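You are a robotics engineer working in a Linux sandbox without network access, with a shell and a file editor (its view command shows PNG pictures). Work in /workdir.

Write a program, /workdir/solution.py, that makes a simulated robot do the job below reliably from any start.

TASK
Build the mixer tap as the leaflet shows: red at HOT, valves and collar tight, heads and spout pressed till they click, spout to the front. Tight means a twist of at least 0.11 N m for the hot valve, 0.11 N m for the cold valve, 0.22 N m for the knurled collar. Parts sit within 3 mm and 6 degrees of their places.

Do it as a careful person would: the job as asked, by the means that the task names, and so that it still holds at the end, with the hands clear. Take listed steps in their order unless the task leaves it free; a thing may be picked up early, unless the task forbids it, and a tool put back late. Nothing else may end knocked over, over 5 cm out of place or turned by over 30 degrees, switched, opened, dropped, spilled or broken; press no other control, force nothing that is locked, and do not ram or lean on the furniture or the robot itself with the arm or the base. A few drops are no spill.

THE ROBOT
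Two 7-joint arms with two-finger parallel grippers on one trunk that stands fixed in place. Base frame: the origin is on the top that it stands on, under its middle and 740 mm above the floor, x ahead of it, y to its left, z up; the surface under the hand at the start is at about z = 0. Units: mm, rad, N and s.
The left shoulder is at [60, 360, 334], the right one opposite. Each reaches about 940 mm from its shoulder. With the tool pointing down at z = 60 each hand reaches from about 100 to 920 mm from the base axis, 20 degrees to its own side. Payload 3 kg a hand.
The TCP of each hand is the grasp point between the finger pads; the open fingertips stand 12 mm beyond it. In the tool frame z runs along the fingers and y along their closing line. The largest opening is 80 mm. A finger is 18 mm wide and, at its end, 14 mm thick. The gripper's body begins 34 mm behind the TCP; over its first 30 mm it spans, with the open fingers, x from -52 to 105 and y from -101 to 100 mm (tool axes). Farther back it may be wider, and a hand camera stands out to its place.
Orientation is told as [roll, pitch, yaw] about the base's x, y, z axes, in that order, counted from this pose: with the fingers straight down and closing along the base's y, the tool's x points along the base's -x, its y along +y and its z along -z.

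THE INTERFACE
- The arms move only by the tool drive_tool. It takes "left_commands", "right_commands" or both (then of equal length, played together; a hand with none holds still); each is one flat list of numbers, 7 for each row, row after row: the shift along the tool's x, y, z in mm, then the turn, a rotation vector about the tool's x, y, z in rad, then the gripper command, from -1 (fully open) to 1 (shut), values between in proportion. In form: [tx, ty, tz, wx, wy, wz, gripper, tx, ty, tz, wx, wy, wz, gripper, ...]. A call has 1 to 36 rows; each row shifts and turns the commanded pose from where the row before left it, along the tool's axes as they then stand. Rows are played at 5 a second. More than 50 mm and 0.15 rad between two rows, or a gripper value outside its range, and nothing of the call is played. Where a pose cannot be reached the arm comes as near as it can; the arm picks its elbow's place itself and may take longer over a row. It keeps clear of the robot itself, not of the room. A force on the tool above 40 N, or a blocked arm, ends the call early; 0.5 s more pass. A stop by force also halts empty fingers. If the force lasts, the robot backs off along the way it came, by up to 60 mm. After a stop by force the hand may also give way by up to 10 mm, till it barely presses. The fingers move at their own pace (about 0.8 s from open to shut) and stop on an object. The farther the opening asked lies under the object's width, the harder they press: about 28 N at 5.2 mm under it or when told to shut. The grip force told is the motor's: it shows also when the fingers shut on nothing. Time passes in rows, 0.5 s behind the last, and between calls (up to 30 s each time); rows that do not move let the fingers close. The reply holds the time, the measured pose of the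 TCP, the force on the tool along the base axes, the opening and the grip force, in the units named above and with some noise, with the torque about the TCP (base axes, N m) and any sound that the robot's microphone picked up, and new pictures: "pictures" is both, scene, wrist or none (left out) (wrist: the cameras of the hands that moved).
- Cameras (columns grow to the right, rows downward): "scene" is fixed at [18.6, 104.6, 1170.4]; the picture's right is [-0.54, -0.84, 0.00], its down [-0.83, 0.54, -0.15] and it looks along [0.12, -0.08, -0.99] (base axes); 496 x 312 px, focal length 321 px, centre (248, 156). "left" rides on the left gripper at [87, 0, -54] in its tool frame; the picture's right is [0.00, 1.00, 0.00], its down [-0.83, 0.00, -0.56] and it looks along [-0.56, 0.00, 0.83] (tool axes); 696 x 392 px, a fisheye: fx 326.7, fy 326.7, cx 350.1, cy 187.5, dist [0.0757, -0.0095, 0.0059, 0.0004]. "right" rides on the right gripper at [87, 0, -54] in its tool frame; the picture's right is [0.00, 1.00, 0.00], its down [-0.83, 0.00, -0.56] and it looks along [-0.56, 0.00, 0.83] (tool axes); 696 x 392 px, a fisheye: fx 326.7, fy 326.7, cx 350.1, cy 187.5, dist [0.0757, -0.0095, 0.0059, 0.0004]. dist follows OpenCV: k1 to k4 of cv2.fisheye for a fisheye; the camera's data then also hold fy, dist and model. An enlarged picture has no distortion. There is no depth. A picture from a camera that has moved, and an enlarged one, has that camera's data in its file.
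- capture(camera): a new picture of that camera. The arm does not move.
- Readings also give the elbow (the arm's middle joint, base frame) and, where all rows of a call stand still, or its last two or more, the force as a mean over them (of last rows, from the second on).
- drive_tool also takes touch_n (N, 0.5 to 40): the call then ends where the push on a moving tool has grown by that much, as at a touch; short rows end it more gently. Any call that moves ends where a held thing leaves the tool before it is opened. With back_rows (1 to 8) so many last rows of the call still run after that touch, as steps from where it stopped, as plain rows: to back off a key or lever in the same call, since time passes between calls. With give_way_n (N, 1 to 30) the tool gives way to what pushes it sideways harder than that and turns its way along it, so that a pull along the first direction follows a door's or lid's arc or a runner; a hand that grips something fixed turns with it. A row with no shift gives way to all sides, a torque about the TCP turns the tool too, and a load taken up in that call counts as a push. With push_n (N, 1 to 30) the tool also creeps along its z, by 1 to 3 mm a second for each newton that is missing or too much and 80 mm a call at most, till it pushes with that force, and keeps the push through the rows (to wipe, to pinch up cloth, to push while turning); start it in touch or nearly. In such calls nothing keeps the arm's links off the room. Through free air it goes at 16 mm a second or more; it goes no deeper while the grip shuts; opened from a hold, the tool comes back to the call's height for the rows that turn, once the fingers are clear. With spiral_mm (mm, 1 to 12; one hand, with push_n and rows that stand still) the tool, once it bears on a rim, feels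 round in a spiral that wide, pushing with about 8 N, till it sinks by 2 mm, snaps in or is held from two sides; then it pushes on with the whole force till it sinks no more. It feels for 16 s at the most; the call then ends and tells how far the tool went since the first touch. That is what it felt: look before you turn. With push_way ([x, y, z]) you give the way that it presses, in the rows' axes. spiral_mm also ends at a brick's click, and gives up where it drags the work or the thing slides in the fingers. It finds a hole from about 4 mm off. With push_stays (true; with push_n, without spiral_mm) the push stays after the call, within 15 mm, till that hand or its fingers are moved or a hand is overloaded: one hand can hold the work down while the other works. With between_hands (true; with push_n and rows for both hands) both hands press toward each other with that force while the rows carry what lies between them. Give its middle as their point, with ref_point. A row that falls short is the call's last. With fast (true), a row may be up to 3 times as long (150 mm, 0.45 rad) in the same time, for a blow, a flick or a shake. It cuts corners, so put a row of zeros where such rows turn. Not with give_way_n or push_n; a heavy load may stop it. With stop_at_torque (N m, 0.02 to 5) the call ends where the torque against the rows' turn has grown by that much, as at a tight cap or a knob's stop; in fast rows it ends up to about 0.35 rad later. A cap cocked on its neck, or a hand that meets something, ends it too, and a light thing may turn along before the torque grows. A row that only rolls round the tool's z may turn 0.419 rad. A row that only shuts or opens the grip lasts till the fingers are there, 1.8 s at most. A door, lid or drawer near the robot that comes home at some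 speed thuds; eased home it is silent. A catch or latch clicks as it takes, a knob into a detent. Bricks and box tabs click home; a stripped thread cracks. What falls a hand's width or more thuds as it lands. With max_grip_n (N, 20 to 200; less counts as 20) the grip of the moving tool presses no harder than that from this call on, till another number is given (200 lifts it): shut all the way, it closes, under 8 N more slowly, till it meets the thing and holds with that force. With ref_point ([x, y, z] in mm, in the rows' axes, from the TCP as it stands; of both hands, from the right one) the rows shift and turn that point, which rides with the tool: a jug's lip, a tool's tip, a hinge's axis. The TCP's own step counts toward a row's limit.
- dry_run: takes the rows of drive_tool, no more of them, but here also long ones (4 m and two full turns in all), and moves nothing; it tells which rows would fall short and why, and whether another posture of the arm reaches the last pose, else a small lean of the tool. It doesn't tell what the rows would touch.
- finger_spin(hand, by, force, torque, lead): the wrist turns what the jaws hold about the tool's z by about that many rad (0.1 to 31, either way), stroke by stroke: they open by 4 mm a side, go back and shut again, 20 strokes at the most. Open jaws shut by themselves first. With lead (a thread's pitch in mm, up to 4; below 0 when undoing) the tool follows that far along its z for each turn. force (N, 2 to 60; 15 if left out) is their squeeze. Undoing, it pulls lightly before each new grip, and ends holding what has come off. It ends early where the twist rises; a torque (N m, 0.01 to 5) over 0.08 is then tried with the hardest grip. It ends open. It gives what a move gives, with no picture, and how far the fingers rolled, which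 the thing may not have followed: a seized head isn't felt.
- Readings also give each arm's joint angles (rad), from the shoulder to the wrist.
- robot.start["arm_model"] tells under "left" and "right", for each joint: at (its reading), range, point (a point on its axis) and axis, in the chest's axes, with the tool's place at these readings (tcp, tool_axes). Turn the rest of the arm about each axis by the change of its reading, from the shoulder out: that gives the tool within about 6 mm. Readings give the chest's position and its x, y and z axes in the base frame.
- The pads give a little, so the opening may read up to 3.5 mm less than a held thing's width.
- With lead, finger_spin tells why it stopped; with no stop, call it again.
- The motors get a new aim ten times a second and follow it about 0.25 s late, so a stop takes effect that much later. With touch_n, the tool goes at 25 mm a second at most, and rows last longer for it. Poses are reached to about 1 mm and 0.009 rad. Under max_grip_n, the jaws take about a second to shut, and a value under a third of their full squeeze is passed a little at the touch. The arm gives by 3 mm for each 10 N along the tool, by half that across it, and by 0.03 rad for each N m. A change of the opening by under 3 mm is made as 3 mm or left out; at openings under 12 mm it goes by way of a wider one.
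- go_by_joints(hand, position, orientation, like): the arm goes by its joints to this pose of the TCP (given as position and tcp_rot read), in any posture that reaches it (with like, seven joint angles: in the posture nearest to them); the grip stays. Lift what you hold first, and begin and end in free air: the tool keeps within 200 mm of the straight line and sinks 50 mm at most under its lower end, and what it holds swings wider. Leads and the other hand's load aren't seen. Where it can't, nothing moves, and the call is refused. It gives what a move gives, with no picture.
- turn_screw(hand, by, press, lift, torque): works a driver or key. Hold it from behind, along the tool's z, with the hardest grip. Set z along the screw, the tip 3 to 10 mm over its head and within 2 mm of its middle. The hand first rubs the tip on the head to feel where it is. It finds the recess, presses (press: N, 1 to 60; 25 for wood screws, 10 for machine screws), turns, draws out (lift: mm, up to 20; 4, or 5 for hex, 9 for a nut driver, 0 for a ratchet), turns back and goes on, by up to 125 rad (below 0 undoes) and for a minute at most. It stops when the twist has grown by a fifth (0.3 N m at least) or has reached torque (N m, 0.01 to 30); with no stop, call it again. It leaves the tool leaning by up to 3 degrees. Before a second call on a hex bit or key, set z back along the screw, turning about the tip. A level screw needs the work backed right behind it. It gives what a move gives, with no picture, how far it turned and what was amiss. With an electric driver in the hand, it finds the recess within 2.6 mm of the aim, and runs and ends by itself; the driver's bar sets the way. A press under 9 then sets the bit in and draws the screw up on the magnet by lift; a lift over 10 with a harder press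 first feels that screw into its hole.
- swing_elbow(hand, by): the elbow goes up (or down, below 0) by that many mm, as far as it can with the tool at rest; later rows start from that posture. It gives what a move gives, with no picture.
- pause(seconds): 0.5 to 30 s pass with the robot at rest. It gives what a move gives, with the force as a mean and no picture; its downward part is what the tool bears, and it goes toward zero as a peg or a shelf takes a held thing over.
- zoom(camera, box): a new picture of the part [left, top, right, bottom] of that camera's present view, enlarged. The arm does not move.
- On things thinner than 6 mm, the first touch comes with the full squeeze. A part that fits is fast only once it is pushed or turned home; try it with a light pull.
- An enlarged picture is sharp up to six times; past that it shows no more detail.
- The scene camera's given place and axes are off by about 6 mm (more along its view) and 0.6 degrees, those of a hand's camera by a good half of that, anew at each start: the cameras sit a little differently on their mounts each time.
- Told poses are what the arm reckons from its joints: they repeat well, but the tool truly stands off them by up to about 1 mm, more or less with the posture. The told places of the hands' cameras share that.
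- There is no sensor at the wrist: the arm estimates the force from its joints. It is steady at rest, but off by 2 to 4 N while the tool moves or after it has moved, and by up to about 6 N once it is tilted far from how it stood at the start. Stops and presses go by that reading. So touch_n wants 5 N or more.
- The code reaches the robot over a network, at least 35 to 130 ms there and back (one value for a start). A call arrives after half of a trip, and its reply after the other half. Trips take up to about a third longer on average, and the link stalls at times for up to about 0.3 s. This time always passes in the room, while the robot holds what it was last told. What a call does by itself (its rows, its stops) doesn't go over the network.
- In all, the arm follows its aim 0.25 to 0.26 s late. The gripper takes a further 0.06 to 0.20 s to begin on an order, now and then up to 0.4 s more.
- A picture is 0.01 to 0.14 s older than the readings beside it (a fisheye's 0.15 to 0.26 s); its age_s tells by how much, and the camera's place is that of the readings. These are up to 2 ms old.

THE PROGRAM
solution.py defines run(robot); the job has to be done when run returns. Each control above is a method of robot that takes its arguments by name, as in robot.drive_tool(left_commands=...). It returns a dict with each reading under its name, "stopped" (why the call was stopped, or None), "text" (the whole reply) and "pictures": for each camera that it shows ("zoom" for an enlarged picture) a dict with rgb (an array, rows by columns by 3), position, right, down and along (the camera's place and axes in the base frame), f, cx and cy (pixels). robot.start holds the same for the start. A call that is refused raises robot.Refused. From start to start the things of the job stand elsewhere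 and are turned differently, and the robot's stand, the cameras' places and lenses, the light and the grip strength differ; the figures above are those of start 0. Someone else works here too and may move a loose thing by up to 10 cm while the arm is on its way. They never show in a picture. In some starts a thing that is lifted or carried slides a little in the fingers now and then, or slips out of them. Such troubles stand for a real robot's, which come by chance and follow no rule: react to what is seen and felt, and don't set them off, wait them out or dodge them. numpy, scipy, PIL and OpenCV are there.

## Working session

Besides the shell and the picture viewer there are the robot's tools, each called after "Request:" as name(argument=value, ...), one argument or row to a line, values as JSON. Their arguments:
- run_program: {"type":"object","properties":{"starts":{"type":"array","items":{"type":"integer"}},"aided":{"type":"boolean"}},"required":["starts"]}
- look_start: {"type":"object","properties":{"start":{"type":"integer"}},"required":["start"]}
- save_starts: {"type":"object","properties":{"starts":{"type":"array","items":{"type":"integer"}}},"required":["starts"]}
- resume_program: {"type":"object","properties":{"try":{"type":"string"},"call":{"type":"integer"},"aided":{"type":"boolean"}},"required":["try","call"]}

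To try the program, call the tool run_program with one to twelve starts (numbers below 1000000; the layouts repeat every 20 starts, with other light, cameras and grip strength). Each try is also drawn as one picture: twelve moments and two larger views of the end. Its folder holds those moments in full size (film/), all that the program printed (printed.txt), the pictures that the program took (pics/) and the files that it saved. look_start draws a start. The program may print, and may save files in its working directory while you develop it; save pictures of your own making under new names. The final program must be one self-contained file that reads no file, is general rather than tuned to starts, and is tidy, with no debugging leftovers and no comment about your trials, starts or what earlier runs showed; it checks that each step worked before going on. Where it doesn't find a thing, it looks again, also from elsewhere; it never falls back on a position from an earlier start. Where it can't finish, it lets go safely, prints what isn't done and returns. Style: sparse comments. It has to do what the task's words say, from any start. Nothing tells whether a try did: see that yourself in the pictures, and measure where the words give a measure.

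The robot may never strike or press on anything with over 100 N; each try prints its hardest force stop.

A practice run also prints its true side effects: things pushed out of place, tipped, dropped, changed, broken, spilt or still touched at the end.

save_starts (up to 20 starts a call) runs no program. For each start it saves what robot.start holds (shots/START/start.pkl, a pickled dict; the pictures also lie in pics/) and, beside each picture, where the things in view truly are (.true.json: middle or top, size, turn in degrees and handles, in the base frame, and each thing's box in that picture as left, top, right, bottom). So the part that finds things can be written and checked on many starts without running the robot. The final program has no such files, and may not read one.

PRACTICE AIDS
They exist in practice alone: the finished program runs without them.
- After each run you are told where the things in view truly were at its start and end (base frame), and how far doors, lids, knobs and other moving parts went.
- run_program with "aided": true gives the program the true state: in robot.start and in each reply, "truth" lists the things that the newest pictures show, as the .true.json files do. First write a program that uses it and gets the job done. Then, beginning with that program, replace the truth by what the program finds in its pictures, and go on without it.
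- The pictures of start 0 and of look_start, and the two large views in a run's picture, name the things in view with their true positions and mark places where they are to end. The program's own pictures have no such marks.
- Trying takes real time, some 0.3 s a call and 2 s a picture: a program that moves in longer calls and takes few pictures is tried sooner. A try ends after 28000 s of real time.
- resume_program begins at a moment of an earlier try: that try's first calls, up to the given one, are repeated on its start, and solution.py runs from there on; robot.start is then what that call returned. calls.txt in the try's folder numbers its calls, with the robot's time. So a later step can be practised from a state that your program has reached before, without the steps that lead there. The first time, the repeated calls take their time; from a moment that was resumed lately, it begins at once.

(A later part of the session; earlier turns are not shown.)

```bash
cd /workdir && cat src/i_handling.py src/j_job.py
```

```text
# ---------------------------------------------------------------- fetching

SWIVEL = np.array([0, 0.7, -0.7])
Plan = namedtuple('Plan', 'merit pick')


class Handler:
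    """Takes parts from the bench and brings them over their places."""

    def __init__(self, room, bench):
        self.room, self.bench, self.arms = room, bench, list(room.arms.values())

    def pick_stance(self, arms, part, grips):
        rim = part.middle + 8 * UP + 12 * heading(ROUND[::6])
        return self.room.stance(arms, grips, part.approach(grips.R), [part.name], watched=rim)

    def place_stance(self, arm, load):
        part = load.part
        yaws, penalty = (np.pi + SWIVEL, 2.5 * abs(SWIVEL)) if isinstance(part, Spout) else (ROUND[::2], 0)
        grips = load.grips(self.bench.seat(part.seat) + part.rest * UP, self.bench.axes @ turn(2, yaws), part.width + 14, penalty)
        return self.room.stance([arm], grips, (part.entry + 48 - part.rest) * UP, [part.name, 'seats'])

    def plan(self, part):
        """The best way to take a part so that it can be fitted, or turned up, without a new grip; or None."""
        best = None
        for grips in part.grips():
            for arm in self.arms:
                hopeless = best is not None and -grips.penalty[0] < best.merit
                pick = None if hopeless else self.pick_stance([arm], part, grips)
                place = pick and (pick._replace(merit=0.) if part.toppled else self.place_stance(arm, Load(part, pick.p, pick.R)))
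                if place and (best is None or pick.merit + place.merit > best.merit):
                    best = Plan(pick.merit + place.merit, pick)
        return best

    def look_closely(self, arm, part):
        view, expected = arm.view_of(part, part.foot, part.axes), copy(part)
        for _ in range(3):
            score, foot, axes = part.match(view, part.middle) if part.toppled else part.refit(view)
            note('look', part.name, score, foot, foot - part.foot, axes[:, 0], axes[:, 2])
            if score < (0.45 if part.toppled else part.least_score):
                self.bench.doubted.append(part.middle)
                raise Missing(f'the {part.name} is not where it was')
            shift = flat_distance(foot, part.foot)
            self.bench.note(part, foot, axes)
            if shift < 3.5:
                break
        if flat_distance(part.middle, expected.middle) > 8 or np.linalg.norm(part.axes - expected.axes) > 0.6:
            raise Setback(f'the {part.name} has moved')

    def descend(self, stance, p, R):
        """Goes down to a pose near the stance's own, feeling for anything in the way."""
        arm, hover = stance.arm, p + stance.hover - stance.p
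        with self.room.trying(stance):
            arm.reach(hover, R)
            if not arm.in_reach([(hover + p) / 2, p], R):
                raise Setback(f'the {arm.side} arm falls short')
            arm.way_out = hover
            for point in np.linspace(hover, p, 2 if self.room.link_gap(arm) > 70 else 7)[1:]:
                if arm.line(point, R, step=5, touch_n=10)['stopped'] or np.linalg.norm(arm.p - point) > 4:
                    raise Setback(f'the {arm.side} hand met something')
                if self.room.link_gap(arm) < 10:
                    raise Setback(f'the {arm.side} arm swings too near to something')
        arm.settle(p, R)

    def come_over(self, part, stance):
        """Takes up a stance over the part and gives its pose, corrected by a close look."""
        arm, hold = stance.arm, Load(part, stance.p, stance.R)
        arm.set_opening(stance.opening)
        self.room.take_up(stance)
        with self.room.trying(stance):
            self.look_closely(arm, part)
            p, R = hold.tool_pose(part.foot, part.axes)
            if self.room.thing_gap(placed(arm.tool(), p, R), [part.name]) < 0:
                raise Setback(f'no room at the {part.name}')
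        return p, R

    def take(self, part, stance):
        arm = stance.arm
        self.descend(stance, *self.come_over(part, stance))
        arm.set_opening(0)
        if arm.opening < 5:
            raise Missing(f'the fingers missed the {part.name}')
        arm.load = Load(part, arm.p, arm.R)
        arm.load.centre()
        arm.load.width, arm.load.origin = arm.opening, stance
        del self.room.solids[part.name]
        try:
            self.lift(arm)
        except Setback:
            if arm.load:
                self.let_go(arm)
            raise
        arm.way_out[2] = max(arm.way_out[2], arm.p[2])
        arm.withdraw()
        self.check_hold(arm)
        return arm

    def lift(self, arm):
        part = arm.load.part
        top = arm.p[2] + part.lift
        if isinstance(part, Spout) and part.stands:
            self.ease_out(arm, arm.p[2] + 40)
        arm.reach(at_height(arm.p, top), arm.R, step=4, touch_n=20)

    @staticmethod
    def ease_out(arm, top):
        """The spout catches on its block's rim, so it is drawn out with a yielding hand."""
        for nudge in ((-2, 0), (-2, 0), (0, 2), (2, -4), (2, 2)):
            arm.line(arm.p + arm.load.part.axes[:, :2] @ nudge, arm.R)
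            if not arm.line(at_height(arm.p, top), arm.R, step=2, touch_n=18, give_way_n=2)['stopped']:
                return
            arm.line(arm.p - UP, arm.R)
        raise Setback('the spout sticks in its block')

    def check_hold(self, arm):
        load = arm.load
        if load.part.toppled:
            return
        score, foot, axes = load.look(arm)
        note('hold', score, foot - load.foot, Rotation.from_matrix(axes @ load.axes.T).as_rotvec() * 57.3, truly(arm))
        if score > 0.42 and (isinstance(load.part, Spout) or np.linalg.norm(foot - load.foot) > 2):
            load.foot, load.axes = foot, axes
            note('updated', truly(arm))

    def let_go(self, arm):
        load, arm.load = arm.load, None
        self.bench.note(load.part, arm.p + arm.R @ load.foot, arm.R @ load.axes)
        arm.set_opening(min(arm.opening + 16, 80))
        if isinstance(load.part, Spout) and load.part.stands:
            arm.way_out = arm.p + load.part.approach(arm.R) / 2
        arm.withdraw()

    def free_spots(self, part, count):
        """Bare spots of the bench in easy reach, picked at random, each with a penalty for being far or cramped."""
        spots = self.room.random.choice(GRID[self.bench.bare & (abs(GRID[..., 0] - 410) < 160) & (abs(GRID[..., 1]) < 640)], count)
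        room = self.room.thing_gap(np.column_stack([spots + 110 * UP, np.full(count, 110.)])[:, None], [part.name])
        penalty = np.maximum(30 - room, 0) / 30 + np.linalg.norm(spots - part.foot, axis=1) / 900
        return spots[room > 10], penalty[room > 10]

    def spare_place(self, arm, load):
        """A stance in which to put a part down where it can be taken well; or None. A toppled one gets a quarter turn."""
        part = load.part
        hand = part.axes @ load.axes.T
        for least, angle in product(np.linspace(-1.5, -5, 8), (1.57, 1.35, 0) if part.toppled else (0,)):
            pose = hand @ turn(1, np.copysign(angle, -hand[2, 0])) @ load.axes if angle else part.rest_axes(part.axes)
            spots, penalty = self.free_spots(part, 120)
            axes = turn(2, self.room.random.choice(ROUND, len(spots))) @ pose
            grips = load.grips(part.foot_at(spots + 4 * UP, axes), axes, 80, penalty + 1.5 * (part.toppled and not angle))
            stance = self.room.stance([arm], grips, HOVER * UP, [part.name])
            if stance and stance.merit > least:
                moved = copy(part)
                moved.foot, moved.axes, moved.ground = *part.settled(stance.p + stance.R @ load.foot, stance.R @ load.axes), 0.
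                plan = self.room.thing_gap(placed(part.balls(), moved.foot, moved.axes), [part.name]) > 15 and self.plan(moved)
                if plan and plan.merit > max(least, -2.4):
                    return stance
        return None

    def lower(self, stance, p, R, depth, slack):
        """Feels the held part down to a pose over the last `depth` mm, searching if it stays more than `slack` short."""
        arm = stance.arm
        self.descend(stance._replace(p=stance.p + depth * UP), p + depth * UP, R)
        arm.line(p - 2 * UP, R, step=2, touch_n=6)
        if arm.p[2] - p[2] > slack:
            arm.push_down(10, spiral_mm=4)

    def put_down(self, stance):
        part = stance.arm.load.part
        self.room.take_up(stance)
        self.lower(stance, stance.p - 6 * UP, stance.R, 32, np.inf)
        self.let_go(stance.arm)
        self.bench.note(part, *part.settled(part.foot, part.axes))

    def put_back(self, arm):
        part, stance = arm.load.part, arm.load.origin
        self.room.travel(arm, stance.posture)
        self.check_hold(arm)
        p, R = arm.load.tool_pose(part.foot, part.axes)
        self.lower(stance, p, R, max(part.lift, 32), 10)
        if arm.p[2] - p[2] > 25:
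            raise Setback(f'the {part.name} does not go back to its place')
        self.let_go(arm)

    def put_away(self, arm):
        part = arm.load.part
        spare = None if isinstance(part, Spout) and part.stands else self.spare_place(arm, arm.load)
        if spare:
            self.put_down(spare)
        else:
            self.put_back(arm)

    def move_out(self, part, pick):
        """Puts the part down at a free spot, if this hold allows it."""
        note('move_out', part.name, pick.merit)
        spare = self.spare_place(pick.arm, Load(part, pick.p, pick.R))
        if spare:
            arm = self.take(part, pick)
            self.put_down(self.spare_place(arm, arm.load) or spare)
        else:
            self.room.failed.append(pick)

    def openness(self, part, shift):
        """How far a part would stand from the tall things around it after a shift."""
        above = np.array([[[*(part.middle + shift + 60 * UP), 0.]]])
        return np.log(np.clip(self.room.hand_room(above, [part.name]), 0, 90) + 15).sum()

    def push_plan(self, part, arm, load):
        """A stance with the held spout's stem behind a part, the stroke from there and the part's shift; or None."""
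        shifts = sorted(np.vstack([length * heading(ROUND[::2]) for length in (0, 30, 55, 80)]), key=lambda s: -self.openness(part, s))
        body, shares = placed(part.balls(), part.foot, part.axes), np.linspace(0, 1, 7)[:, None, None]
        skip = [part.name, load.part.name]
        for shift in takewhile(any, shifts):
            gaps = self.room.thing_gap(body + shares * [*shift, 0], skip)
            if gaps.min() < min(gaps[0], 0) - 1:
                continue
            behind = unit(shift) * ((body[:, 3] + (part.middle - body[:, :3]) @ unit(shift)).max() + 17)
            stroke, leans = shift + 8 * unit(shift), self.room.random.uniform(-0.3, 0.3, (10 * len(ROUND), 3)) * [1, 1, 0]
            grips = load.grips(at_height(part.middle - behind, part.ground + 8), rotation(leans) @ turn(2, ROUND.repeat(10)),
                               load.part.width + 14, np.linalg.norm(leans, axis=1))
            tools = placed(np.vstack([hand_balls(grips.opening[0]), load.balls()]), grips.p, grips.R)
            clear = np.min(self.room.hand_room(tools[:, None] + shares * [*stroke, 0], skip), (0, 2)) > 1
            stance = clear.any() and self.room.stance([arm], Grips(*(values[clear] for values in grips)), HOVER * UP, skip)
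            if stance:
                return stance, stroke, shift
        return None

    def push_out(self, part):
        """Slides a part that no hand can get at toward open bench, with the spout's stem as a longer finger."""
        spout = self.bench.spout
        holds = spout.grips() if spout is not part and spout.stands and spout.name in self.room.solids else []
        picks = filter(None, (self.pick_stance([arm], spout, grips) for grips in holds for arm in self.arms))
        plans = [(pick, self.push_plan(part, pick.arm, Load(spout, pick.p, pick.R))) for pick in picks]
        plans = [Plan(pick.merit + push[0].merit + 5 * self.openness(part, push[2]), pick) for pick, push in plans if push]
        arm = self.take(spout, best_fit(required(plans or None, f'no hand can get at the {part.name}')).pick)
        stance, stroke, shift = required(self.push_plan(part, arm, arm.load), f'no room behind the {part.name}')
        note('push', part.name, stance.merit, shift)
        self.room.take_up(stance)
        self.descend(stance, stance.p, stance.R)
        arm.line(stance.p + stroke, stance.R, step=4, touch_n=10)
        self.bench.note(part, part.foot + shift * flat_distance(arm.p, stance.p) / np.linalg.norm(stroke), part.axes)
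        arm.way_out = arm.p + HOVER * UP - 5 * unit(shift)
        arm.withdraw()
        self.put_back(arm)

    def fetch(self, part):
        """Takes a part, after setting it on its foot or moving it out of a corner if need be."""
        for _ in range(7):
            plan = self.plan(part)
            note('=====', part.name, plan and plan.merit)
            merit = plan.merit if plan else -np.inf
            cornered = merit < -2.5 and not (isinstance(part, Spout) and part.stands)
            pick = cornered and self.pick_stance(self.arms, part, self.room.roomiest(part.awkward_grips, [part.name]))
            if pick and pick.merit > merit + 1.5:
                self.move_out(part, pick)
            elif plan and part.toppled:
                self.move_out(part, plan.pick)
            elif plan:
                return self.take(part, plan.pick)
            else:
                self.push_out(part)
        raise Setback(f'the {part.name} cannot be taken upright')

    def bring(self, arm):
        """Carries the held part over its seat."""
        stance = required(self.place_stance(arm, arm.load), f'the {arm.load.part.name} cannot be brought to its seat')
        self.room.take_up(stance)
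        upright = stance.R @ arm.load.axes
        self.check_hold(arm)
        return stance, upright


# ---------------------------------------------------------------- building

TRIES = 12
PITCH = 2.
STROKE = np.pi / 3


class Builder:
    """The leaflet's steps, each checked and tried again after a setback."""

    def __init__(self, robot):
        readings = dict(robot.start)
        self.robot = robot
        self.room = Room({side: Arm(robot, side, readings) for side in OTHER})
        self.arms = list(self.room.arms.values())
        self.stages = [[Valve('hot valve', HOT, 'red'), Valve('cold valve', COLD, 'blue')],
                       [Shroud('hot shroud', HOT), Shroud('cold shroud', COLD)],
                       [Head('hot head', HOT, 'red'), Head('cold head', COLD, 'blue')],
                       [Bush('bush', MIDDLE)], [Collar('collar', MIDDLE)], [Spout('spout', MIDDLE)]]
        self.undone = sum(self.stages, [])
        self.bench = Bench(self.room, self.undone)
        self.hands = Handler(self.room, self.bench)

    def aim(self, arm, part):
        """The seat's axis, measured anew from where the hand stands if it shows a clear rim."""
        spot = self.bench.seat(part.seat)
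        if part.target is not None:
            score, found, _ = part.target.trace(arm.close_up(spot + part.entry * UP, 30), upright(), spot[:2], [1, 1], 2.5)
            note('aim', score, found, found - spot)
            if score > 0.6 and flat_distance(found, spot) < 2.5:
                return (spot + 2 * found) / 3
        return spot

    def insert(self, stance, axes):
        arm, part = stance.arm, stance.arm.load.part
        p, R = arm.load.tool_pose(self.aim(arm, part) + part.rest * UP, axes)
        depth = part.entry - part.rest
        slack = depth - 5 if part.clicks else 4
        arm.clicked = False
        self.hands.lower(stance, p, R, depth + 6, slack)
        note('short', arm.p - p)
        if isinstance(part, Spout) and arm.p[2] - p[2] < depth / 2:
            self.check_front(arm)
        for _ in range(3):
            if part.clicks and not arm.clicked and arm.p[2] - p[2] < slack + 2:
                arm.push_down(30, give_way_n=3)
        if part.clicks and not arm.clicked and arm.p[2] - p[2] < 5:
            arm.line(arm.p - 16 * UP, arm.R, step=1, touch_n=34)
        if not (arm.clicked if part.clicks else arm.p[2] - p[2] < slack):
            raise Setback(f'the {part.name} did not go home')
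        self.bench.loose.remove(part)
        self.hands.let_go(arm)

    def check_front(self, arm):
        """The spout locks as it clicks, so one that points aside is let go in its seat to be taken anew."""
        self.hands.check_hold(arm)
        outlet = arm.R @ arm.load.axes[:, 0] @ self.bench.axes
        note('front', outlet)
        if outlet[0] > 0 or abs(outlet[1]) > 0.045:
            self.hands.let_go(arm)
            raise Setback('the spout does not point to the front')

    def stand_over(self, part, sweep=0.):
        grips = grips_at(self.bench.seat(part.seat) + (part.home + part.grip_height + 2) * UP, ROUND, 0, part.width + 10)
        stance = required(self.room.stance(self.arms, grips, HOVER * UP, [part.name, 'seats'], sweep), f'no room over the {part.name}')
        stance.arm.set_opening(stance.opening)
        self.room.take_up(stance)
        return stance

    def feel_height(self, stance, part):
        """The height of a fitted part's foot, from a light touch on its top."""
        arm, offset = stance.arm, part.height + FINGERTIP
        arm.set_opening(1)
        self.hands.descend(stance._replace(hover=stance.p), at_height(stance.p, arm.p[2]), stance.R)
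        arm.way_out = stance.hover
        arm.line(at_height(stance.p, part.home + offset - 4), stance.R, step=2, touch_n=7)
        height = arm.p[2] - offset
        arm.withdraw()
        note('felt', part.name, height)
        return height

    def tighten(self, part):
        """Screws the part down stroke by stroke until the torque has stopped the hand three times close together."""
        stance = self.stand_over(part, STROKE / 2 + 0.1)
        arm, height, stops = stance.arm, self.feel_height(stance, part), deque(maxlen=4)
        arm.set_opening(stance.opening)
        self.hands.descend(stance, stance.p + max(height + 1 - part.rest, 0) * UP, stance.R)
        for _ in np.arange(part.home - 4, height, PITCH * STROKE / (2 * np.pi)):
            arm.roll_to(stance.R @ turn(2, -STROKE / 2 - 0.1))
            arm.set_opening(0)
            stops.append(0)
            while sum(stops) < 3 and arm.roll(0.3 if stops[-1] else STROKE, stop_at_torque=part.twist)['stopped']:
                stops[-1] += 1
            arm.set_opening(stance.opening)
            if sum(stops) == 3:
                break
        note('strokes', list(stops))
        arm.roll_to(stance.R)
        arm.withdraw()
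        if sum(stops) < 3:
            raise Setback(f'the {part.name} does not get tight')
        self.confirm_home(stance, part)

    def confirm_home(self, stance, part):
        height = self.feel_height(stance, part)
        self.bench.note(part, self.bench.seat(part.seat) + height * UP, np.eye(3))
        if abs(height - part.home) > 1.5:
            raise Setback(f'the {part.name} is not home')

    def fit(self, part):
        if part in self.bench.loose:
            holder = next((arm for arm in self.arms if arm.load and arm.load.part is part), None)
            if holder is None:
                self.empty_hands()
                if part.name not in self.room.solids:
                    self.bench.find_again(part)
            self.insert(*self.hands.bring(holder or self.hands.fetch(part)))
        if part.twist:
            self.tighten(part)
        if isinstance(part, Bush):
            self.confirm_home(self.stand_over(part), part)
        done(self, part)
        self.undone.remove(part)

    def back_off(self):
        for arm in self.arms:
            if arm.load is None and arm.asked_opening < 5:
                arm.set_opening(min(arm.opening + 14, 80))
            arm.withdraw()

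    def persist(self, step, *part):
        for tries_left in range(TRIES - 1, -1, -1):
            try:
                self.back_off()
                if tries_left % 3 == 0:
                    self.empty_hands()
                return step(*part)
            except (Setback, self.robot.Refused) as setback:
                note('SETBACK', setback)
                if isinstance(setback, Missing) and part[0] in self.bench.loose:
                    self.room.solids.pop(part[0].name, None)
                if not tries_left:
                    raise

    def empty_hands(self):
        for arm in self.arms:
            if arm.load:
                self.hands.put_away(arm)

    def build(self):
        for arm in self.arms:
            arm.calibrate()
        self.persist(self.bench.survey)
        self.persist(self.bench.measure_seats)
        for stage in self.stages:
            for part in sorted(stage, key=lambda part: not part.stands):
                self.persist(self.fit, part)

    def stand_clear(self):
        self.empty_hands()
        for arm in self.arms:
            self.room.park(arm)


def run(robot):
    builder = Builder(robot)
    try:
        builder.build()
    except (Setback, Lost, robot.Refused) as setback:
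        print(f'Stopped: {setback}. Not fitted: {", ".join(part.name for part in builder.undone)}.')
    try:
        builder.persist(builder.stand_clear)
    except (Setback, robot.Refused) as setback:
        print(f'The hands are not parked: {setback}.')
```

```bash
cd /workdir && cat src/e_plan.py src/h_bench.py
```

```text
# ---------------------------------------------------------------- planning

OTHER = {'left': 'right', 'right': 'left'}
PARKED = [np.array([swing, -0.45, 0, 1.45, 0, 2.0, -0.8]) for swing in (0., -0.8, -1.55)]
SWING = np.array([1, 1, 1, 1, 0.7, 0.7, 0.4])
STRAY_TOP = 45.  # A part that was moved unseen may stand anywhere.
Grips = namedtuple('Grips', 'p R opening penalty')
Stance = namedtuple('Stance', 'merit arm p R opening hover posture parking')


def alike(q, other):
    return abs(q - other).max() < 0.25


class Room:
    """What stands on the bench, and collision-free ways around it."""

    def __init__(self, arms):
        self.arms = arms
        self.solids = {'unseen': [Solid([600, 0, 0], [450, 1000, 280])]}
        self.set_walls(np.array([225., 200., 0.]))
        self.random = np.random.default_rng(0)
        self.failed = []

    def set_walls(self, tap):
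        """The back wall, its shelf and the side wall, which stand fixed around the tap."""
        self.solids['walls'] = [Solid(at_height(tap, 0) + centre, half) for centre, half in (
            ([745, 0, 500], [200, 2000, 1500]), ([520, 0, 1240], [200, 2000, 500]), ([0, -1090, 500], [2000, 200, 1500]))]

    def thing_gap(self, balls, skip=()):
        flat = balls.reshape(-1, 4)
        low, high = (flat[:, :3] - flat[:, 3:]).min(0) - 60, (flat[:, :3] + flat[:, 3:]).max(0) + 60
        near = [s for name, solids in self.solids.items() if name not in skip for s in solids
                if (s.centre + s.extent > low).all() and (s.centre - s.extent < high).all()]
        return solid_gap(balls, near)

    def link_gap(self, arm):
        return self.thing_gap(np.vstack(arm_balls(arm.side, arm.q, arm.tool())[3:7]))

    def gaps(self, side, q, tool, skip=(), others=None):
        """Free room of postures: toward the things, and toward the robot for each posture of the other arm."""
        balls = arm_balls(side, q, tool)
        outer, moving = np.concatenate(balls[3:7], -2), np.concatenate(balls[1:], -2)
        things = np.minimum(self.thing_gap(balls[7], skip), self.thing_gap(outer) - 15)
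        things = np.minimum(things, (outer[..., 2] - outer[..., 3]).min(-1) - 15)
        own = np.minimum.reduce([solid_gap(moving, MAST), solid_gap(np.concatenate(balls[5:], -2), PLINTHS),
                                 ball_gap(np.concatenate(balls[5:], -2), np.concatenate(balls[:2], -2)),
                                 ball_gap(np.concatenate(balls[6:], -2), balls[2]),
                                 ball_gap(balls[7], balls[5][..., :5, :]) + 8]) - 2
        other = self.arms[OTHER[side]]
        between = [0.7 * (ball_gap(moving, np.vstack(arm_balls(other.side, o, other.tool()))) - 26)
                   for o in ([other.q] if others is None else others)]
        return things, np.minimum(own, between)

    def chain(self, side, points, R, tool, skip=(), roll_room=0.):
        """The best run of neighbouring postures through points: (merit, postures, parking of the other arm)."""
        sets = [postures(side, p, R) for p in points]
        if not all(len(s) for s in sets):
            return None
        run = [sets[0]]
        for s in sets[1:]:
            run.append(s[((run[-1][:, None] - s) ** 2).sum(-1).argmin(1)])
        run = np.stack(run, 1)
        lengths = np.linalg.norm(np.diff(points, axis=0), axis=1)
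        swerve = (abs(np.diff(run, axis=1)).max(-1) / (0.15 + lengths / 110)).max(-1, initial=0)
        margin = joint_margin(run).min(1)
        roll = np.minimum(run[..., 6] - JOINT_RANGE[6, 0], JOINT_RANGE[6, 1] - run[..., 6]).min(1)
        elbow = forward(side, run[:, 0])[0][3][:, 2]
        merit = (1.5 * np.sqrt(np.minimum(margin / 0.3, 1)) - 1.5 - np.maximum(swerve - 0.4, 0)
                 - np.maximum(480 - elbow, 0) / 400 - 0.12 * abs(run[:, 0, [2, 4]]).sum(1) - 0.05 * abs(run[:, 0, 6] + 0.8))
        order = [i for i in np.argsort(-merit) if swerve[i] < 1 and margin[i] > 0.03 and roll[i] > roll_room][:24]
        if not order:
            return None
        other = self.arms[OTHER[side]]
        parkings = [other.q] if self.arms[side].load else [
            q for q in PARKED if self.thing_gap(np.vstack(arm_balls(other.side, q, other.tool())[3:])) > 20]
        things, robot = self.gaps(side, run[order], tool, skip, parkings)
        robot = np.minimum(robot.min(-1), 25)
        things, free = things.min(-1), robot.max(0)
        merit = np.where((things > 1) & (free > 0.5), merit[order] + 0.6 * np.log(np.maximum(free, 0.5) / 25), -np.inf)
        i = merit.argmax()
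        if merit[i] == -np.inf:
            return None
        return merit[i], run[order[i]], parkings[np.argmax(robot[:, i] * [1 if alike(q, other.q) else 0.7 for q in parkings])]

    def hand_room(self, hands, skip):
        """Free room of hands: toward the things, and toward the robot's fixed parts."""
        lowest = (hands[..., 2] - hands[..., 3]).min(-1)
        return np.minimum(self.thing_gap(hands, skip), np.where(lowest > 0.5, np.inf, lowest)), solid_gap(hands, MAST + PLINTHS + COLUMNS) - 2

    def roomiest(self, family, skip):
        """A spread of grips from family(dice), each bettered step by step toward more room for the hand."""
        dice = self.random.random((30, 120, 5))
        dice[..., 0] = np.linspace(0, 1, 120)
        for spread in (0.2, 0.15, 0.1, 0.06, 0.03, 0):
            grips = family(dice.reshape(-1, 5))
            room = np.array(self.hand_room(placed(hand_balls(grips.opening), grips.p, grips.R), skip))
            merits = (0.55 * np.log(np.clip(room, 2, [[12], [25]])) + np.minimum(room - 2, 0)).sum(0) - grips.penalty
            best = dice[merits.reshape(30, 120).argmax(0), np.arange(120)]
            dice = np.clip(best + spread * self.random.normal(0, [0.15, 1, 1, 1, 1], dice.shape), 0, 1)
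            dice[0] = best
        return family(best)

    def stance(self, arms, grips, rise, skip=(), sweep=0., watched=None):
        """The best of the arms and grips to work in, coming straight from `rise` away; or None."""
        tools, hovers = hand_balls(grips.opening), grips.p + rise
        hands = np.concatenate([placed(tools, grips.p + share * rise, grips.R) for share in (0, 0.15, 0.4, 0.7, 1)]
                               + [placed(tools, grips.p, grips.R @ turn(2, sweep * k / 4)) for k in range(-4, 5) if sweep], -2)
        things, robot = self.hand_room(hands, skip)
        order = np.flatnonzero((things > 1.5) & (robot > 0.5))
        merits = 0.5 * np.log(np.minimum(things[order] / 12, 1)) - grips.penalty[order]
        if watched is not None and len(order):
            merits -= 2 * self.hidden_share((hovers + grips.R @ MOUNT)[order], watched, skip)
        hopes = merits + 0.6 * np.log(np.minimum(robot[order] / 25, 1))
        best = None
        for hope, merit, i in sorted(zip(hopes, merits, order), reverse=True)[:150]:
            for arm in arms:
                doubt = sum(failed.arm is arm and np.linalg.norm(failed.p - grips.p[i]) < 15
                            and np.linalg.norm(failed.R - grips.R[i]) < 0.3 for failed in self.failed)
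                found = (best is None or hope - doubt > best.merit + 0.1) and self.chain(
                    arm.side, [hovers[i], grips.p[i]], grips.R[i], tools[i], skip, sweep)
                if found and (best is None or merit - doubt + found[0] > best.merit):
                    best = Stance(merit - doubt + found[0], arm, *(v[i] for v in grips[:3]), hovers[i], found[1][0], found[2])
        return best

    def hidden_share(self, eyes, points, skip):
        lines = points[:, None] + (eyes[:, None] - points)[:, :, None] * np.linspace(0, 1, 30)[:, None] ** 2
        return (self.thing_gap(np.concatenate([lines, 0 * lines[..., :1]], -1), skip) < 0).mean(1)

    @contextmanager
    def trying(self, stance):
        """A stance in which something goes wrong stays on the list of those to shun."""
        self.failed.append(stance)
        yield
        self.failed.pop()

    def take_up(self, stance):
        other = self.arms[OTHER[stance.arm.side]]
        with self.trying(stance):
            if not alike(other.q, stance.parking):
                if not any(alike(stance.arm.q, q) for q in PARKED) and any(alike(other.q, q) for q in PARKED):
                    self.travel(stance.arm, PARKED[0])
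                self.travel(other, stance.parking)
            self.travel(stance.arm, stance.posture)

    def way(self, arm, goal, margin):
        """Postures that lead to the goal by straight joint moves: the direct way, bent until it keeps clear."""
        tool, ends = arm.tool(), np.array([arm.q, goal])
        _, _, end_points, end_axes = forward(arm.side, ends)

        def free(q):
            things, robot = self.gaps(arm.side, q, tool)
            _, _, p, R = forward(arm.side, q)
            hand = placed(tool, p, R)
            return np.stack([things, (hand[..., 2] - hand[..., 3]).min(-1) - STRAY_TOP, 2 * robot[0], 200 * joint_margin(q), poise(p, R)], -1)

        def poise(p, R):
            """A load is carried level, low and without detours."""
            if arm.load is None:
                return np.full(p.shape[:-1], 100.)
            tilt = np.linalg.norm(R[..., None, 2, :] - end_axes[:, 2], axis=-1).sum(-1) - np.linalg.norm(end_axes[0, 2] - end_axes[1, 2])
            detour = np.linalg.norm(p[..., None, :] - end_points, axis=-1).sum(-1) - np.linalg.norm(end_points[0] - end_points[1])
            return 70 / (1 + 1.3 * tilt + detour / 120)

        def lack(q, share=1.):
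            away = abs(q[..., None, :] - ends).max(-1)[..., None]
            wanted = np.minimum(margin, (at_ends + 60 * away).min(-2))
            return np.maximum(np.minimum(wanted, share * wanted) - free(q), 0)

        def clear(a, b, share):
            return not lack(np.linspace(a, b, int(np.linalg.norm((b - a) * SWING) / 0.03) + 2), share).any()

        def corners(x):
            return np.vstack([ends[0], x.reshape(-1, 7), ends[1]])

        def cost(x):
            return np.r_[lack(blend @ corners(x)).ravel(), strides @ corners(x).ravel()]

        def slopes(x):
            nudged = lack((blend @ corners(x))[:, None] + 1e-3 * np.eye(8, 7, -1))
            rise = np.einsum('njk,nc->nkcj', (nudged[:, 1:] - nudged[:, :1]) / 1e-3, blend)
            return np.vstack([rise.reshape(-1, 42), strides])[:, 7:-7]

        at_ends = free(ends) - 2
        if clear(*ends, 0.8):
            return [goal]
        blend = np.maximum(1 - abs(np.linspace(0, 5, 41)[1:-1, None] - np.arange(6)), 0)
        strides = 12 * np.kron(np.diff(np.eye(6), axis=0), np.diag(SWING))
        direct, arch = np.linspace(*ends, 6)[1:-1], np.array([[0.7], [1], [1], [0.7]])
        for attempt in range(12):
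            guess = direct + arch * (attempt % 3 + 1) / 3 * (PARKED[0] - direct) * [attempt % 2, 1, 1, 1, 1, 1, 0]
            guess += arch * self.random.normal(0, 0.05 * attempt, 7)
            path = list(corners(least_squares(cost, guess.ravel(), slopes, ftol=0.01, max_nfev=40).x))
            if all(clear(a, b, 0.5) for a, b in zip(path, path[1:])):
                for i in range(4, 0, -1):
                    if clear(path[i - 1], path[i + 1], 0.8):
                        del path[i]
                return path[1:]
        return None

    def travel(self, arm, goal):
        for margin, hop in ((40, 1.1), (25, 0.6), (55, 0.4), (14, 0.3)):
            try:
                for q in self.way(arm, goal, margin) or []:
                    for step in np.linspace(arm.q, q, int((abs(q - arm.q) * SWING).max() / hop) + 2)[1:]:
                        arm.jump(step)
            except arm.robot.Refused:
                continue
            _, _, p, R = forward(arm.side, goal)
            if np.linalg.norm(arm.p - p) < 8 and np.linalg.norm(arm.R - R) < 0.1:
                return
        raise Setback(f'no free way for the {arm.side} arm')

    def park(self, arm):
        if not any(alike(arm.q, q) for q in PARKED):
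            self.travel(arm, PARKED[0])


# ---------------------------------------------------------------- knowing the bench

OUTLOOKS = [[(x, side * y, z) for side in (1, -1) for y in ys] for x, ys, z in (
    (290, (110, 330, 540), 520), (210, (10, 190, 520), 480), (380, (30, 230, 450), 480))]
FAR_OUTLOOKS = [(500, y, 520) for y in (-500, -300, 0, 300, 500)]
HOT, MIDDLE, COLD = 90, 0, -90
SEATS = {HOT: Seat(101, 14.25), MIDDLE: Seat(111, 16), COLD: Seat(101, 14.25)}
Sighting = namedtuple('Sighting', 'score kind foot axes')


class Bench:
    """Where the tap, its holders and the loose parts are."""

    def __init__(self, room, parts):
        self.room, self.loose = room, list(parts)
        self.spout = next(part for part in parts if isinstance(part, Spout))
        self.centre = self.axes = self.block = self.bare = None
        self.first_views, self.doubted = {}, []

    def seat(self, along):
        return self.centre + self.axes[:, 1] * along

    def note(self, part, foot, axes):
        part.foot, part.axes = foot, axes
        part.ground = 0. if part is self.spout else self.ground_under(part.middle)
        self.room.solids[part.name] = part.solids()

    def ground_under(self, point):
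        tops = [box.half[2] for box in self.room.solids.get('deck', [])[:2] if box.distance(at_height(point, 0)) < 0]
        return max([top for top in tops if top < point[2]], default=0.)

    def look_down(self, eye):
        arm = self.room.arms['left' if eye[1] > 0 else 'right']
        stance = self.room.stance([arm], grips_at(np.add(eye, [40., 0, -90]), 0, 0.6, 80), 0 * UP)
        if stance is None:
            return arm, None
        self.room.take_up(stance)
        arm.set_opening(80)
        view = without_hand(arm.picture())
        self.first_views.setdefault(tuple(eye), view)
        return arm, view

    @staticmethod
    def matched(parts, sightings, least):
        """The best sighting of each part that has one."""
        found = {}
        for sighting in sorted(sightings, key=lambda s: -s.score):
            takers = [part for part in parts if part.kind == sighting.kind and part not in found]
            if takers and sighting.score > least and all(flat_distance(sighting.foot, s.foot) > 18 for s in found.values()):
                found[takers[0]] = sighting
        return found

    def inspect(self, arm, view, parts, sightings):
        """Adds to the sightings what enlarged pictures of the view's likely spots show."""
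        known = [part.middle for part in self.loose if part not in parts and part.foot is not None]
        for colour, point in likely_spots(view):
            sure = self.matched(parts, sightings, 0.72)
            kinds = {part.kind: part for part in parts if part.colour == colour and part not in sure}
            if kinds and all(flat_distance(point, spot) > 18 for spot in known + [s.foot for s in sure.values()]):
                close = arm.close_up(point, 50)
                score, foot, axes, kind = best_fit((*part.identify(close, close.project(point)), kind) for kind, part in kinds.items())
                if score > 0.5:
                    sightings.append(Sighting(score - flat_distance(foot, view.position) / 2000, kind, foot, axes))

    def search(self, parts, rounds):
        """Looks for parts from one round of outlooks after another; yields the views so far and what is still missing."""
        views, sightings = [], []
        for outlooks in rounds:
            for eye in outlooks:
                arm, view = self.look_down(eye)
                if view is not None:
                    views.append(view)
                    self.inspect(arm, view, parts, sightings)
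            found = self.matched(parts, sightings, 0)
            for part, sighting in found.items():
                self.note(part, sighting.foot, sighting.axes)
            yield views, [part for part in parts if part not in found]

    def find_spout(self, views):
        """The spout leans toward its outlet in the block."""
        outlet = find_outlet(views, self.block + 3 * UP)
        self.note(self.spout, self.block + 3 * UP - 1.5 * heading(outlet), turn(2, outlet) @ turn(1, 0.04))

    def find_spout_again(self, eyes):
        views = [required(self.look_down(eye)[1], 'no view of the bench') for eye in eyes]
        score, foot, axes = find_fallen(self.spout, views, [self.first_views[eye] for eye in eyes])
        note('fallen', score, foot, axes[2])
        if score < 0.62 or axes[2, 2] > 0.9:
            return self.find_spout(views)
        self.note(self.spout, foot, axes)
        over = at_height(foot + axes @ self.spout.line().mean(0), 330)
        views = [self.look_down(over + [-30, y, 0])[1] for y in (-130, 0, 130)]
        if any(views):
            share, foot, axes = self.spout.fit_views(list(filter(None, views)), SPOUT_PLAY)
            note('closer', share, foot, axes[2])
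        flat = abs(axes[2, 1]) > 0.993 and foot[2] < 25
        return self.note(self.spout, *(self.spout.settled(foot, axes) if flat else (foot, axes)))

    def recognise(self, part, view, point):
        """How well an enlarged picture of a point shows the part, in any pose: a score, its foot and its axes."""
        pixel = view.project(point)
        ground = next(z for z in (PLATE_TOP, DECK_TOP, 0.) if self.ground_under(view.on_level(pixel, z + 12)) == z)
        trials = {other.kind: copy(other) for other in self.loose if other is not self.spout}
        for trial in trials.values():
            trial.ground = ground
        own = trials.pop(part.kind)
        score, own.foot, own.axes = own.locate(view, view.on_level(pixel, ground + 15))
        core = np.array([[*own.middle, 7.]])
        if score < 0.5 or min(self.room.thing_gap(core), solid_gap(core, MAST + COLUMNS)) < 0:
            return 0., own.foot, own.axes
        rivals = [trial.locate(view, view.on_level(pixel, ground + 15)) for trial in trials.values()]
        note('seen', point, score, own.foot, own.axes[:, 2], [round(float(r[0]), 2) for r in rivals])
        doubt = 0.1 * sum(flat_distance(own.middle, spot) < 12 for spot in self.doubted)
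        return score * all(rival[0] < score or rival[2][2, 2] < 0.8 for rival in rivals) - doubt, own.foot, own.axes

    def find_again(self, part):
        """Looks for a part that fell or was moved, first near to where it was last known."""
        last = self.centre if part.foot is None else part.foot
        eyes = sorted(sum(OUTLOOKS, FAR_OUTLOOKS), key=lambda eye: flat_distance(eye, last) + 300 * (eye not in OUTLOOKS[0]))
        if part is self.spout:
            return self.find_spout_again([eye for eye in eyes if eye in OUTLOOKS[0]][:3])
        best = 0., None, None
        for count, eye in enumerate(eyes):
            arm, view = self.look_down(eye)
            spots = [] if view is None else new_spots(view, self.first_views[eye]) + [
                spot for colour, spot in likely_spots(view) if colour == part.colour and (count > 1 or flat_distance(spot, last) < 30)]
            spots = [spot for spot in spots if not self.room.hidden_share(view.position[None], spot[None], ['deck']).any()]
            for spot in sorted(spots, key=lambda spot: flat_distance(spot, last))[:10]:
                if best[0] < 0.72:
                    best = best_fit([best, self.recognise(part, arm.close_up(spot, 50), spot)])
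            if best[0] > max(0.72 - 0.1 * count, 0.55):
                return self.note(part, *best[1:])
        raise Lost(f'the {part.name} was not found')

    def find_fittings(self, views):
        score, centre, angle = find_tap(views)
        if score < 0.55:
            return False
        clear = GRID[..., 0] < centre[0] + 220
        rack = find_holder(views, (25, 57.5), RACK_TOP, clear)
        block = find_holder(views, (30, 30), BLOCK_TOP, clear & (np.linalg.norm(GRID - rack[1], axis=-1) > 90))
        leaflet = find_leaflet(views, centre)
        if min(rack[0], block[0], leaflet[0]) < 0.35:
            return False
        self.set_fittings((centre, angle), rack[1:], block[1:], leaflet[1:])
        self.bare = blur(abs(agreed(views, greyness, 0, 1)), 15) < 0.2
        self.find_spout(views)
        return True

    def set_fittings(self, tap, rack, block, leaflet):
        def box(place, half_x, half_y, top):
            return Solid(place[0], [half_x, half_y, top], turn(2, place[1]))

        self.centre, self.axes, self.block = tap[0], turn(2, tap[1]), block[0]
        self.room.set_walls(self.centre)
        self.room.solids.pop('unseen', None)
        slope = turn(2, leaflet[1]) @ turn(1, -1.07)
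        self.room.solids.update(
            deck=[box(tap, 66, 161, DECK_TOP), box(tap, 30, 120, PLATE_TOP), box(tap, 11, 179, 3)],
            seats=[Solid(self.seat(along), [radius, top], barrel=True) for along, radius, top in
                   ((HOT, 15, 102), (MIDDLE, 17, 112), (COLD, 15, 102))],
            rack=[box(rack, 26, 59, RACK_TOP), box(rack, 11, 77, 3)],
            block=[box(block, 31, 31, BLOCK_TOP), box(block, 11, 49, 3)],
            leaflet=[Solid(leaflet[0] + slope @ [152, 0, -30], [158, 222, 36], slope)])

    def measure_seat(self, along):
        """A seat's axis, from close above it."""
        seat, spot, tools = SEATS[along], self.seat(along), turn(2, ROUND[::2]) @ TOOL_DOWN @ turn(1, 0.45)
        for away in (150, 175, 200):
            grips = grips_at(spot + (seat.top + away) * UP - tools @ MOUNT, ROUND[::2], 0.45, 80)
            stance = required(self.room.stance(self.room.arms.values(), grips, 0 * UP), 'no hand gets over the tap')
            self.room.take_up(stance)
            view = stance.arm.close_up(spot + seat.top * UP, 30)
            score, found, _ = seat.trace(view, lambda x: (x, np.eye(3)), spot, [4, 4, 3], 8, (LIGHT,))
            note('seat', score, found, found - spot)
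            if score > 0.55:
                return at_height(found, 0)
            self.room.failed.append(stance)
        raise Setback('a seat of the tap was not found')

    def measure_seats(self):
        hot, middle, cold = map(self.measure_seat, SEATS)
        if abs(flat_distance(hot, cold) - (HOT - COLD)) > 4 or flat_distance(middle, (hot + cold) / 2) > 3:
            raise Setback("the tap's seats were not made out")
        self.centre, self.axes = (hot + middle + cold) / 3, turn(2, np.arctan2(cold[0] - hot[0], hot[1] - cold[1]))

    def survey(self):
        for views, missing in self.search([part for part in self.loose if part is not self.spout], OUTLOOKS):
            if (self.centre is not None or self.find_fittings(views)) and not missing:
                break
        if self.centre is None:
            raise Setback('the tap and its holders were not found')
```

```bash
cd /workdir && cat dev/ed.py && ls runs | tail -8 && grep -n "REFUSED" runs/042_start23/log.txt | cut -c1-260 | head -12
```

```text
def sub(f, *pairs):
    f='/workdir/src/'+f; s=open(f).read()
    for a,b in zip(pairs[::2],pairs[1::2]):
        assert s.count(a)==1,(f,s.count(a),a)
        s=s.replace(a,b)
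    open(f,'w').write(s)
def between(f,a,b,new):
    f='/workdir/src/'+f; s=open(f).read(); assert s.count(a)==1,(f,s.count(a),a)
    i=s.index(a); j=s.index(b,i+1) if b else len(s)
    open(f,'w').write(s[:i]+new+s[j:])
041_start8
041_start9
042_start23
042_start28
042_start35
042_start38
042_start39
042_start8
242:273 jump<travel<take_up go_by l  REFUSED it found no way there; nothing moved [-1.05  0.2   0.4   2.5  -1.88 -0.2  -1.99]
465:484 jump<travel<take_up go_by r  REFUSED it found no way there; nothing moved [-1.2   0.84  1.45  2.86 -1.43  0.85 -0.53]
466:484 jump<travel<take_up go_by r  REFUSED it found no way there; nothing moved [-1.2   0.84  1.45  2.86 -1.43  0.85 -0.53]
468:485 jump<travel<take_up go_by r  REFUSED it found no way there; nothing moved [-1.2   0.84  1.45  2.86 -1.43  0.85 -0.53]
600:607 jump<travel<take_up go_by r  REFUSED it found no way there; nothing moved [-0.53  0.95  1.87  2.84 -1.81  1.25  0.11]
601:607 jump<travel<take_up go_by r  REFUSED it found no way there; nothing moved [-0.53  0.95  1.87  2.84 -1.81  1.25  0.11]
608:613 jump<travel<take_up go_by r  REFUSED it found no way there; nothing moved [-0.49  0.95  1.29  2.84 -1.73  0.61  0.27]
```

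```bash
cd /workdir && grep -h "REFUSED" runs/03[6-9]_*/log.txt runs/04*/log.txt | sed -E 's/^[0-9]+ //; s/\[[^]]*\]//g; s/[0-9]+(\.[0-9]+)?/N/g' | cut -c1-260 | sort | uniq -c | sort -rn | head
```

```text
     53 jump<travel<take_up go_by r  REFUSED it found no way there; nothing moved 
     15 jump<travel<take_up go_by l  REFUSED it found no way there; nothing moved 
      5 jump<travel<put_back go_by r  REFUSED it found no way there; nothing moved 
      1 jump<travel<put_back go_by l  REFUSED it found no way there; nothing moved 
```

```bash
cd /workdir && sed -n '596,616p' runs/042_start23/log.txt | cut -c1-300; sed -n '463,471p' runs/042_start23/log.txt | cut -c1-300
```

```text
603 jump<travel<take_up go_by r  929.7 [564.8, -98.0, 315.9] [-0.124, 0.466, 1.719] F [-0.7, 2.0, 1.1] Tz 0.05 w 57.2 q [ 0.07  0.16  0.57  1.95 -0.59  1.24 -0.85]
604 jump<travel<take_up go_by r  932.3 [614.6, -318.7, 383.9] [-0.372, 0.779, 1.178] F [-1.7, 3.0, -0.1] Tz 0.02 w 57.2 q [-0.54  0.13  0.92  1.93 -0.91  1.5  -0.7 ]
605 jump<travel<take_up go_by r  934.4 [424.5, -64.5, 271.3] [-0.461, 0.932, 1.916] F [-1.3, 2.8, -1.5] Tz -0.29 w 57.2 q [-0.57  0.5   1.69  2.38 -1.38  1.66 -0.38]
606 jump<travel<take_up go_by r  936.4 [191.5, 15.1, 429.7] [-1.431, 0.487, 2.016] F [-0.8, 2.1, -1.6] Tz -0.22 w 57.2 q [-0.58  0.94  2.46  2.83 -1.88  1.89 -0.04]
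607 jump<travel<take_up go_by r  REFUSED it found no way there; nothing moved [-0.53  0.95  1.87  2.84 -1.81  1.25  0.11]
607 jump<travel<take_up go_by r  REFUSED it found no way there; nothing moved [-0.53  0.95  1.87  2.84 -1.81  1.25  0.11]
607 jump<travel<take_up go_by r  940.3 [287.0, -87.5, 334.2] [-1.101, 0.466, 1.51] F [-1.3, 3.2, -2.5] Tz -0.28 w 57.2 q [-0.73  0.87  2.27  2.76 -1.47  2.02  0.29]
608 jump<travel<take_up go_by r  941.6 [296.9, -214.0, 285.4] [-0.984, 0.594, 0.866] F [-1.7, 2.3, -2.1] Tz -0.11 w 57.2 q [-0.88  0.81  2.1   2.7  -1.06  2.15  0.62]
609 jump<travel<take_up go_by r  943.0 [250.8, -299.3, 288.4] [-1.176, 0.752, 0.089] F [-1.6, 0.8, -0.2] Tz 0.12 w 57.2 q [-1.03  0.73  1.92  2.63 -0.64  2.28  0.95]
610 jump<travel<take_up go_by r  945.1 [223.1, -166.9, 239.6] [-0.45, 0.703, 1.136] F [-1.0, 2.2, -1.6] Tz 0.07 w 57.2 q [-0.76  0.78  2.    2.64 -0.76  1.87  0.54]
611 jump<travel<take_up go_by r  946.5 [121.1, -36.6, 237.4] [-0.14, 0.347, 2.037] F [-1.4, 1.6, 0.4] Tz -0.06 w 57.2 q [-0.49  0.82  2.07  2.66 -0.89  1.48  0.14]
612 jump<travel<take_up go_by r  947.9 [149.4, -6.9, 143.7] [-0.117, 0.039, 2.044] F [-1.3, 2.3, 0.4] Tz -0.11 w 57.2 q [-0.49  0.86  1.68  2.75 -1.29  1.02  0.2 ]
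613 jump<travel<take_up go_by r  REFUSED it found no way there; nothing moved [-0.49  0.95  1.29  2.84 -1.73  0.61  0.27]
613 line<jump<travel drive r {'right_commands': 8, 'touch_n': 15} 952.2 [120.6, -21.6, 97.9] [-0.024, -0.221, 2.084] F [-0.3, 0.5, 2.2] Tz -0.09 w 57.2 q [-0.28  0.18  1.41  2.96 -0.62  0.   -0.35] stopped in row 7 (right hand): the arm was blocked (arm near the robot's body); the commanded pose is 
   # SETBACK the right arm was stopped on its way
   # ===== collar -2.82
615 set_opening<come_over<take drive r  957.2 [120.5, -21.6, 97.9] [-0.024, -0.221, 2.084] F [-0.3, 0.4, 2.2] Tz -0.09 w 57.2 q [-0.28  0.18  1.41  2.96 -0.62  0.   -0.35]
616 jump<travel<take_up go_by r  959.5 [181.6, 14.4, 174.2] [-0.416, 0.339, 1.951] F [-0.5, 2.0, 0.0] Tz -0.15 w 57.2 q [ 0.25 -0.31  1.2   2.7  -0.4   0.66 -0.27]
617 jump<travel<take_up go_by r  961.8 [181.7, 68.2, 180.8] [0.058, 0.344, 1.131] F [-1.1, 1.9, -0.5] Tz 0.1 w 57.2 q [0.93 0.11 0.33 2.32 0.08 1.05 0.09]
618 jump<travel<take_up go_by r  963.2 [118.5, -2.9, 80.9] [0.0, 0.602, 0.916] F [-1.3, 1.9, 0.9] Tz 0.26 w 57.2 q [ 1.32  0.27 -0.01  2.45  0.26  1.    0.19]
620 close_up<view_of<look_closely zoom r 
482 jump<travel<take_up go_by r  744.0 [473.2, -198.7, 140.0] [0.365, 0.328, 2.117] F [-0.6, 0.9, -0.7] Tz 0.13 w 56.2 q [-0.38  0.32  0.87  2.31 -0.63  1.12 -1.12]
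483 jump<travel<take_up go_by r  745.6 [477.8, -127.9, 151.1] [-0.021, 0.169, 2.088] F [1.9, 0.1, 1.1] Tz -0.02 w 56.2 q [-0.84  0.56  1.36  2.4  -1.01  0.88 -0.83]
484 jump<travel<take_up go_by r  REFUSED it found no way there; nothing moved [-1.2   0.84  1.45  2.86 -1.43  0.85 -0.53]
484 jump<travel<take_up go_by r  REFUSED it found no way there; nothing moved [-1.2   0.84  1.45  2.86 -1.43  0.85 -0.53]
484 jump<travel<take_up go_by r  747.0 [397.5, -165.0, 100.4] [0.021, 0.107, 2.084] F [-0.9, 0.7, -0.1] Tz -0.11 w 56.2 q [-1.01  0.67  1.4   2.64 -1.2   0.84 -0.68]
485 jump<travel<take_up go_by r  REFUSED it found no way there; nothing moved [-1.2   0.84  1.45  2.86 -1.43  0.85 -0.53]
485 line<jump<travel drive r {'right_commands': 9, 'touch_n': 15} 752.2 [309.8, -173.6, 84.2] [0.002, 0.0, 2.098] F [-0.2, 0.1, 2.0] Tz 0.02 w 56.2 q [-1.18  0.16  1.62  2.95 -0.68  0.26 -0.99]
487 close_up<view_of<look_closely zoom r 
   # look hot head 0.98 [ 310.22 -173.52    0.  ] [ 0.45 -0.24  0.  ] [1. 0. 0.] [0. 0. 1.]
```

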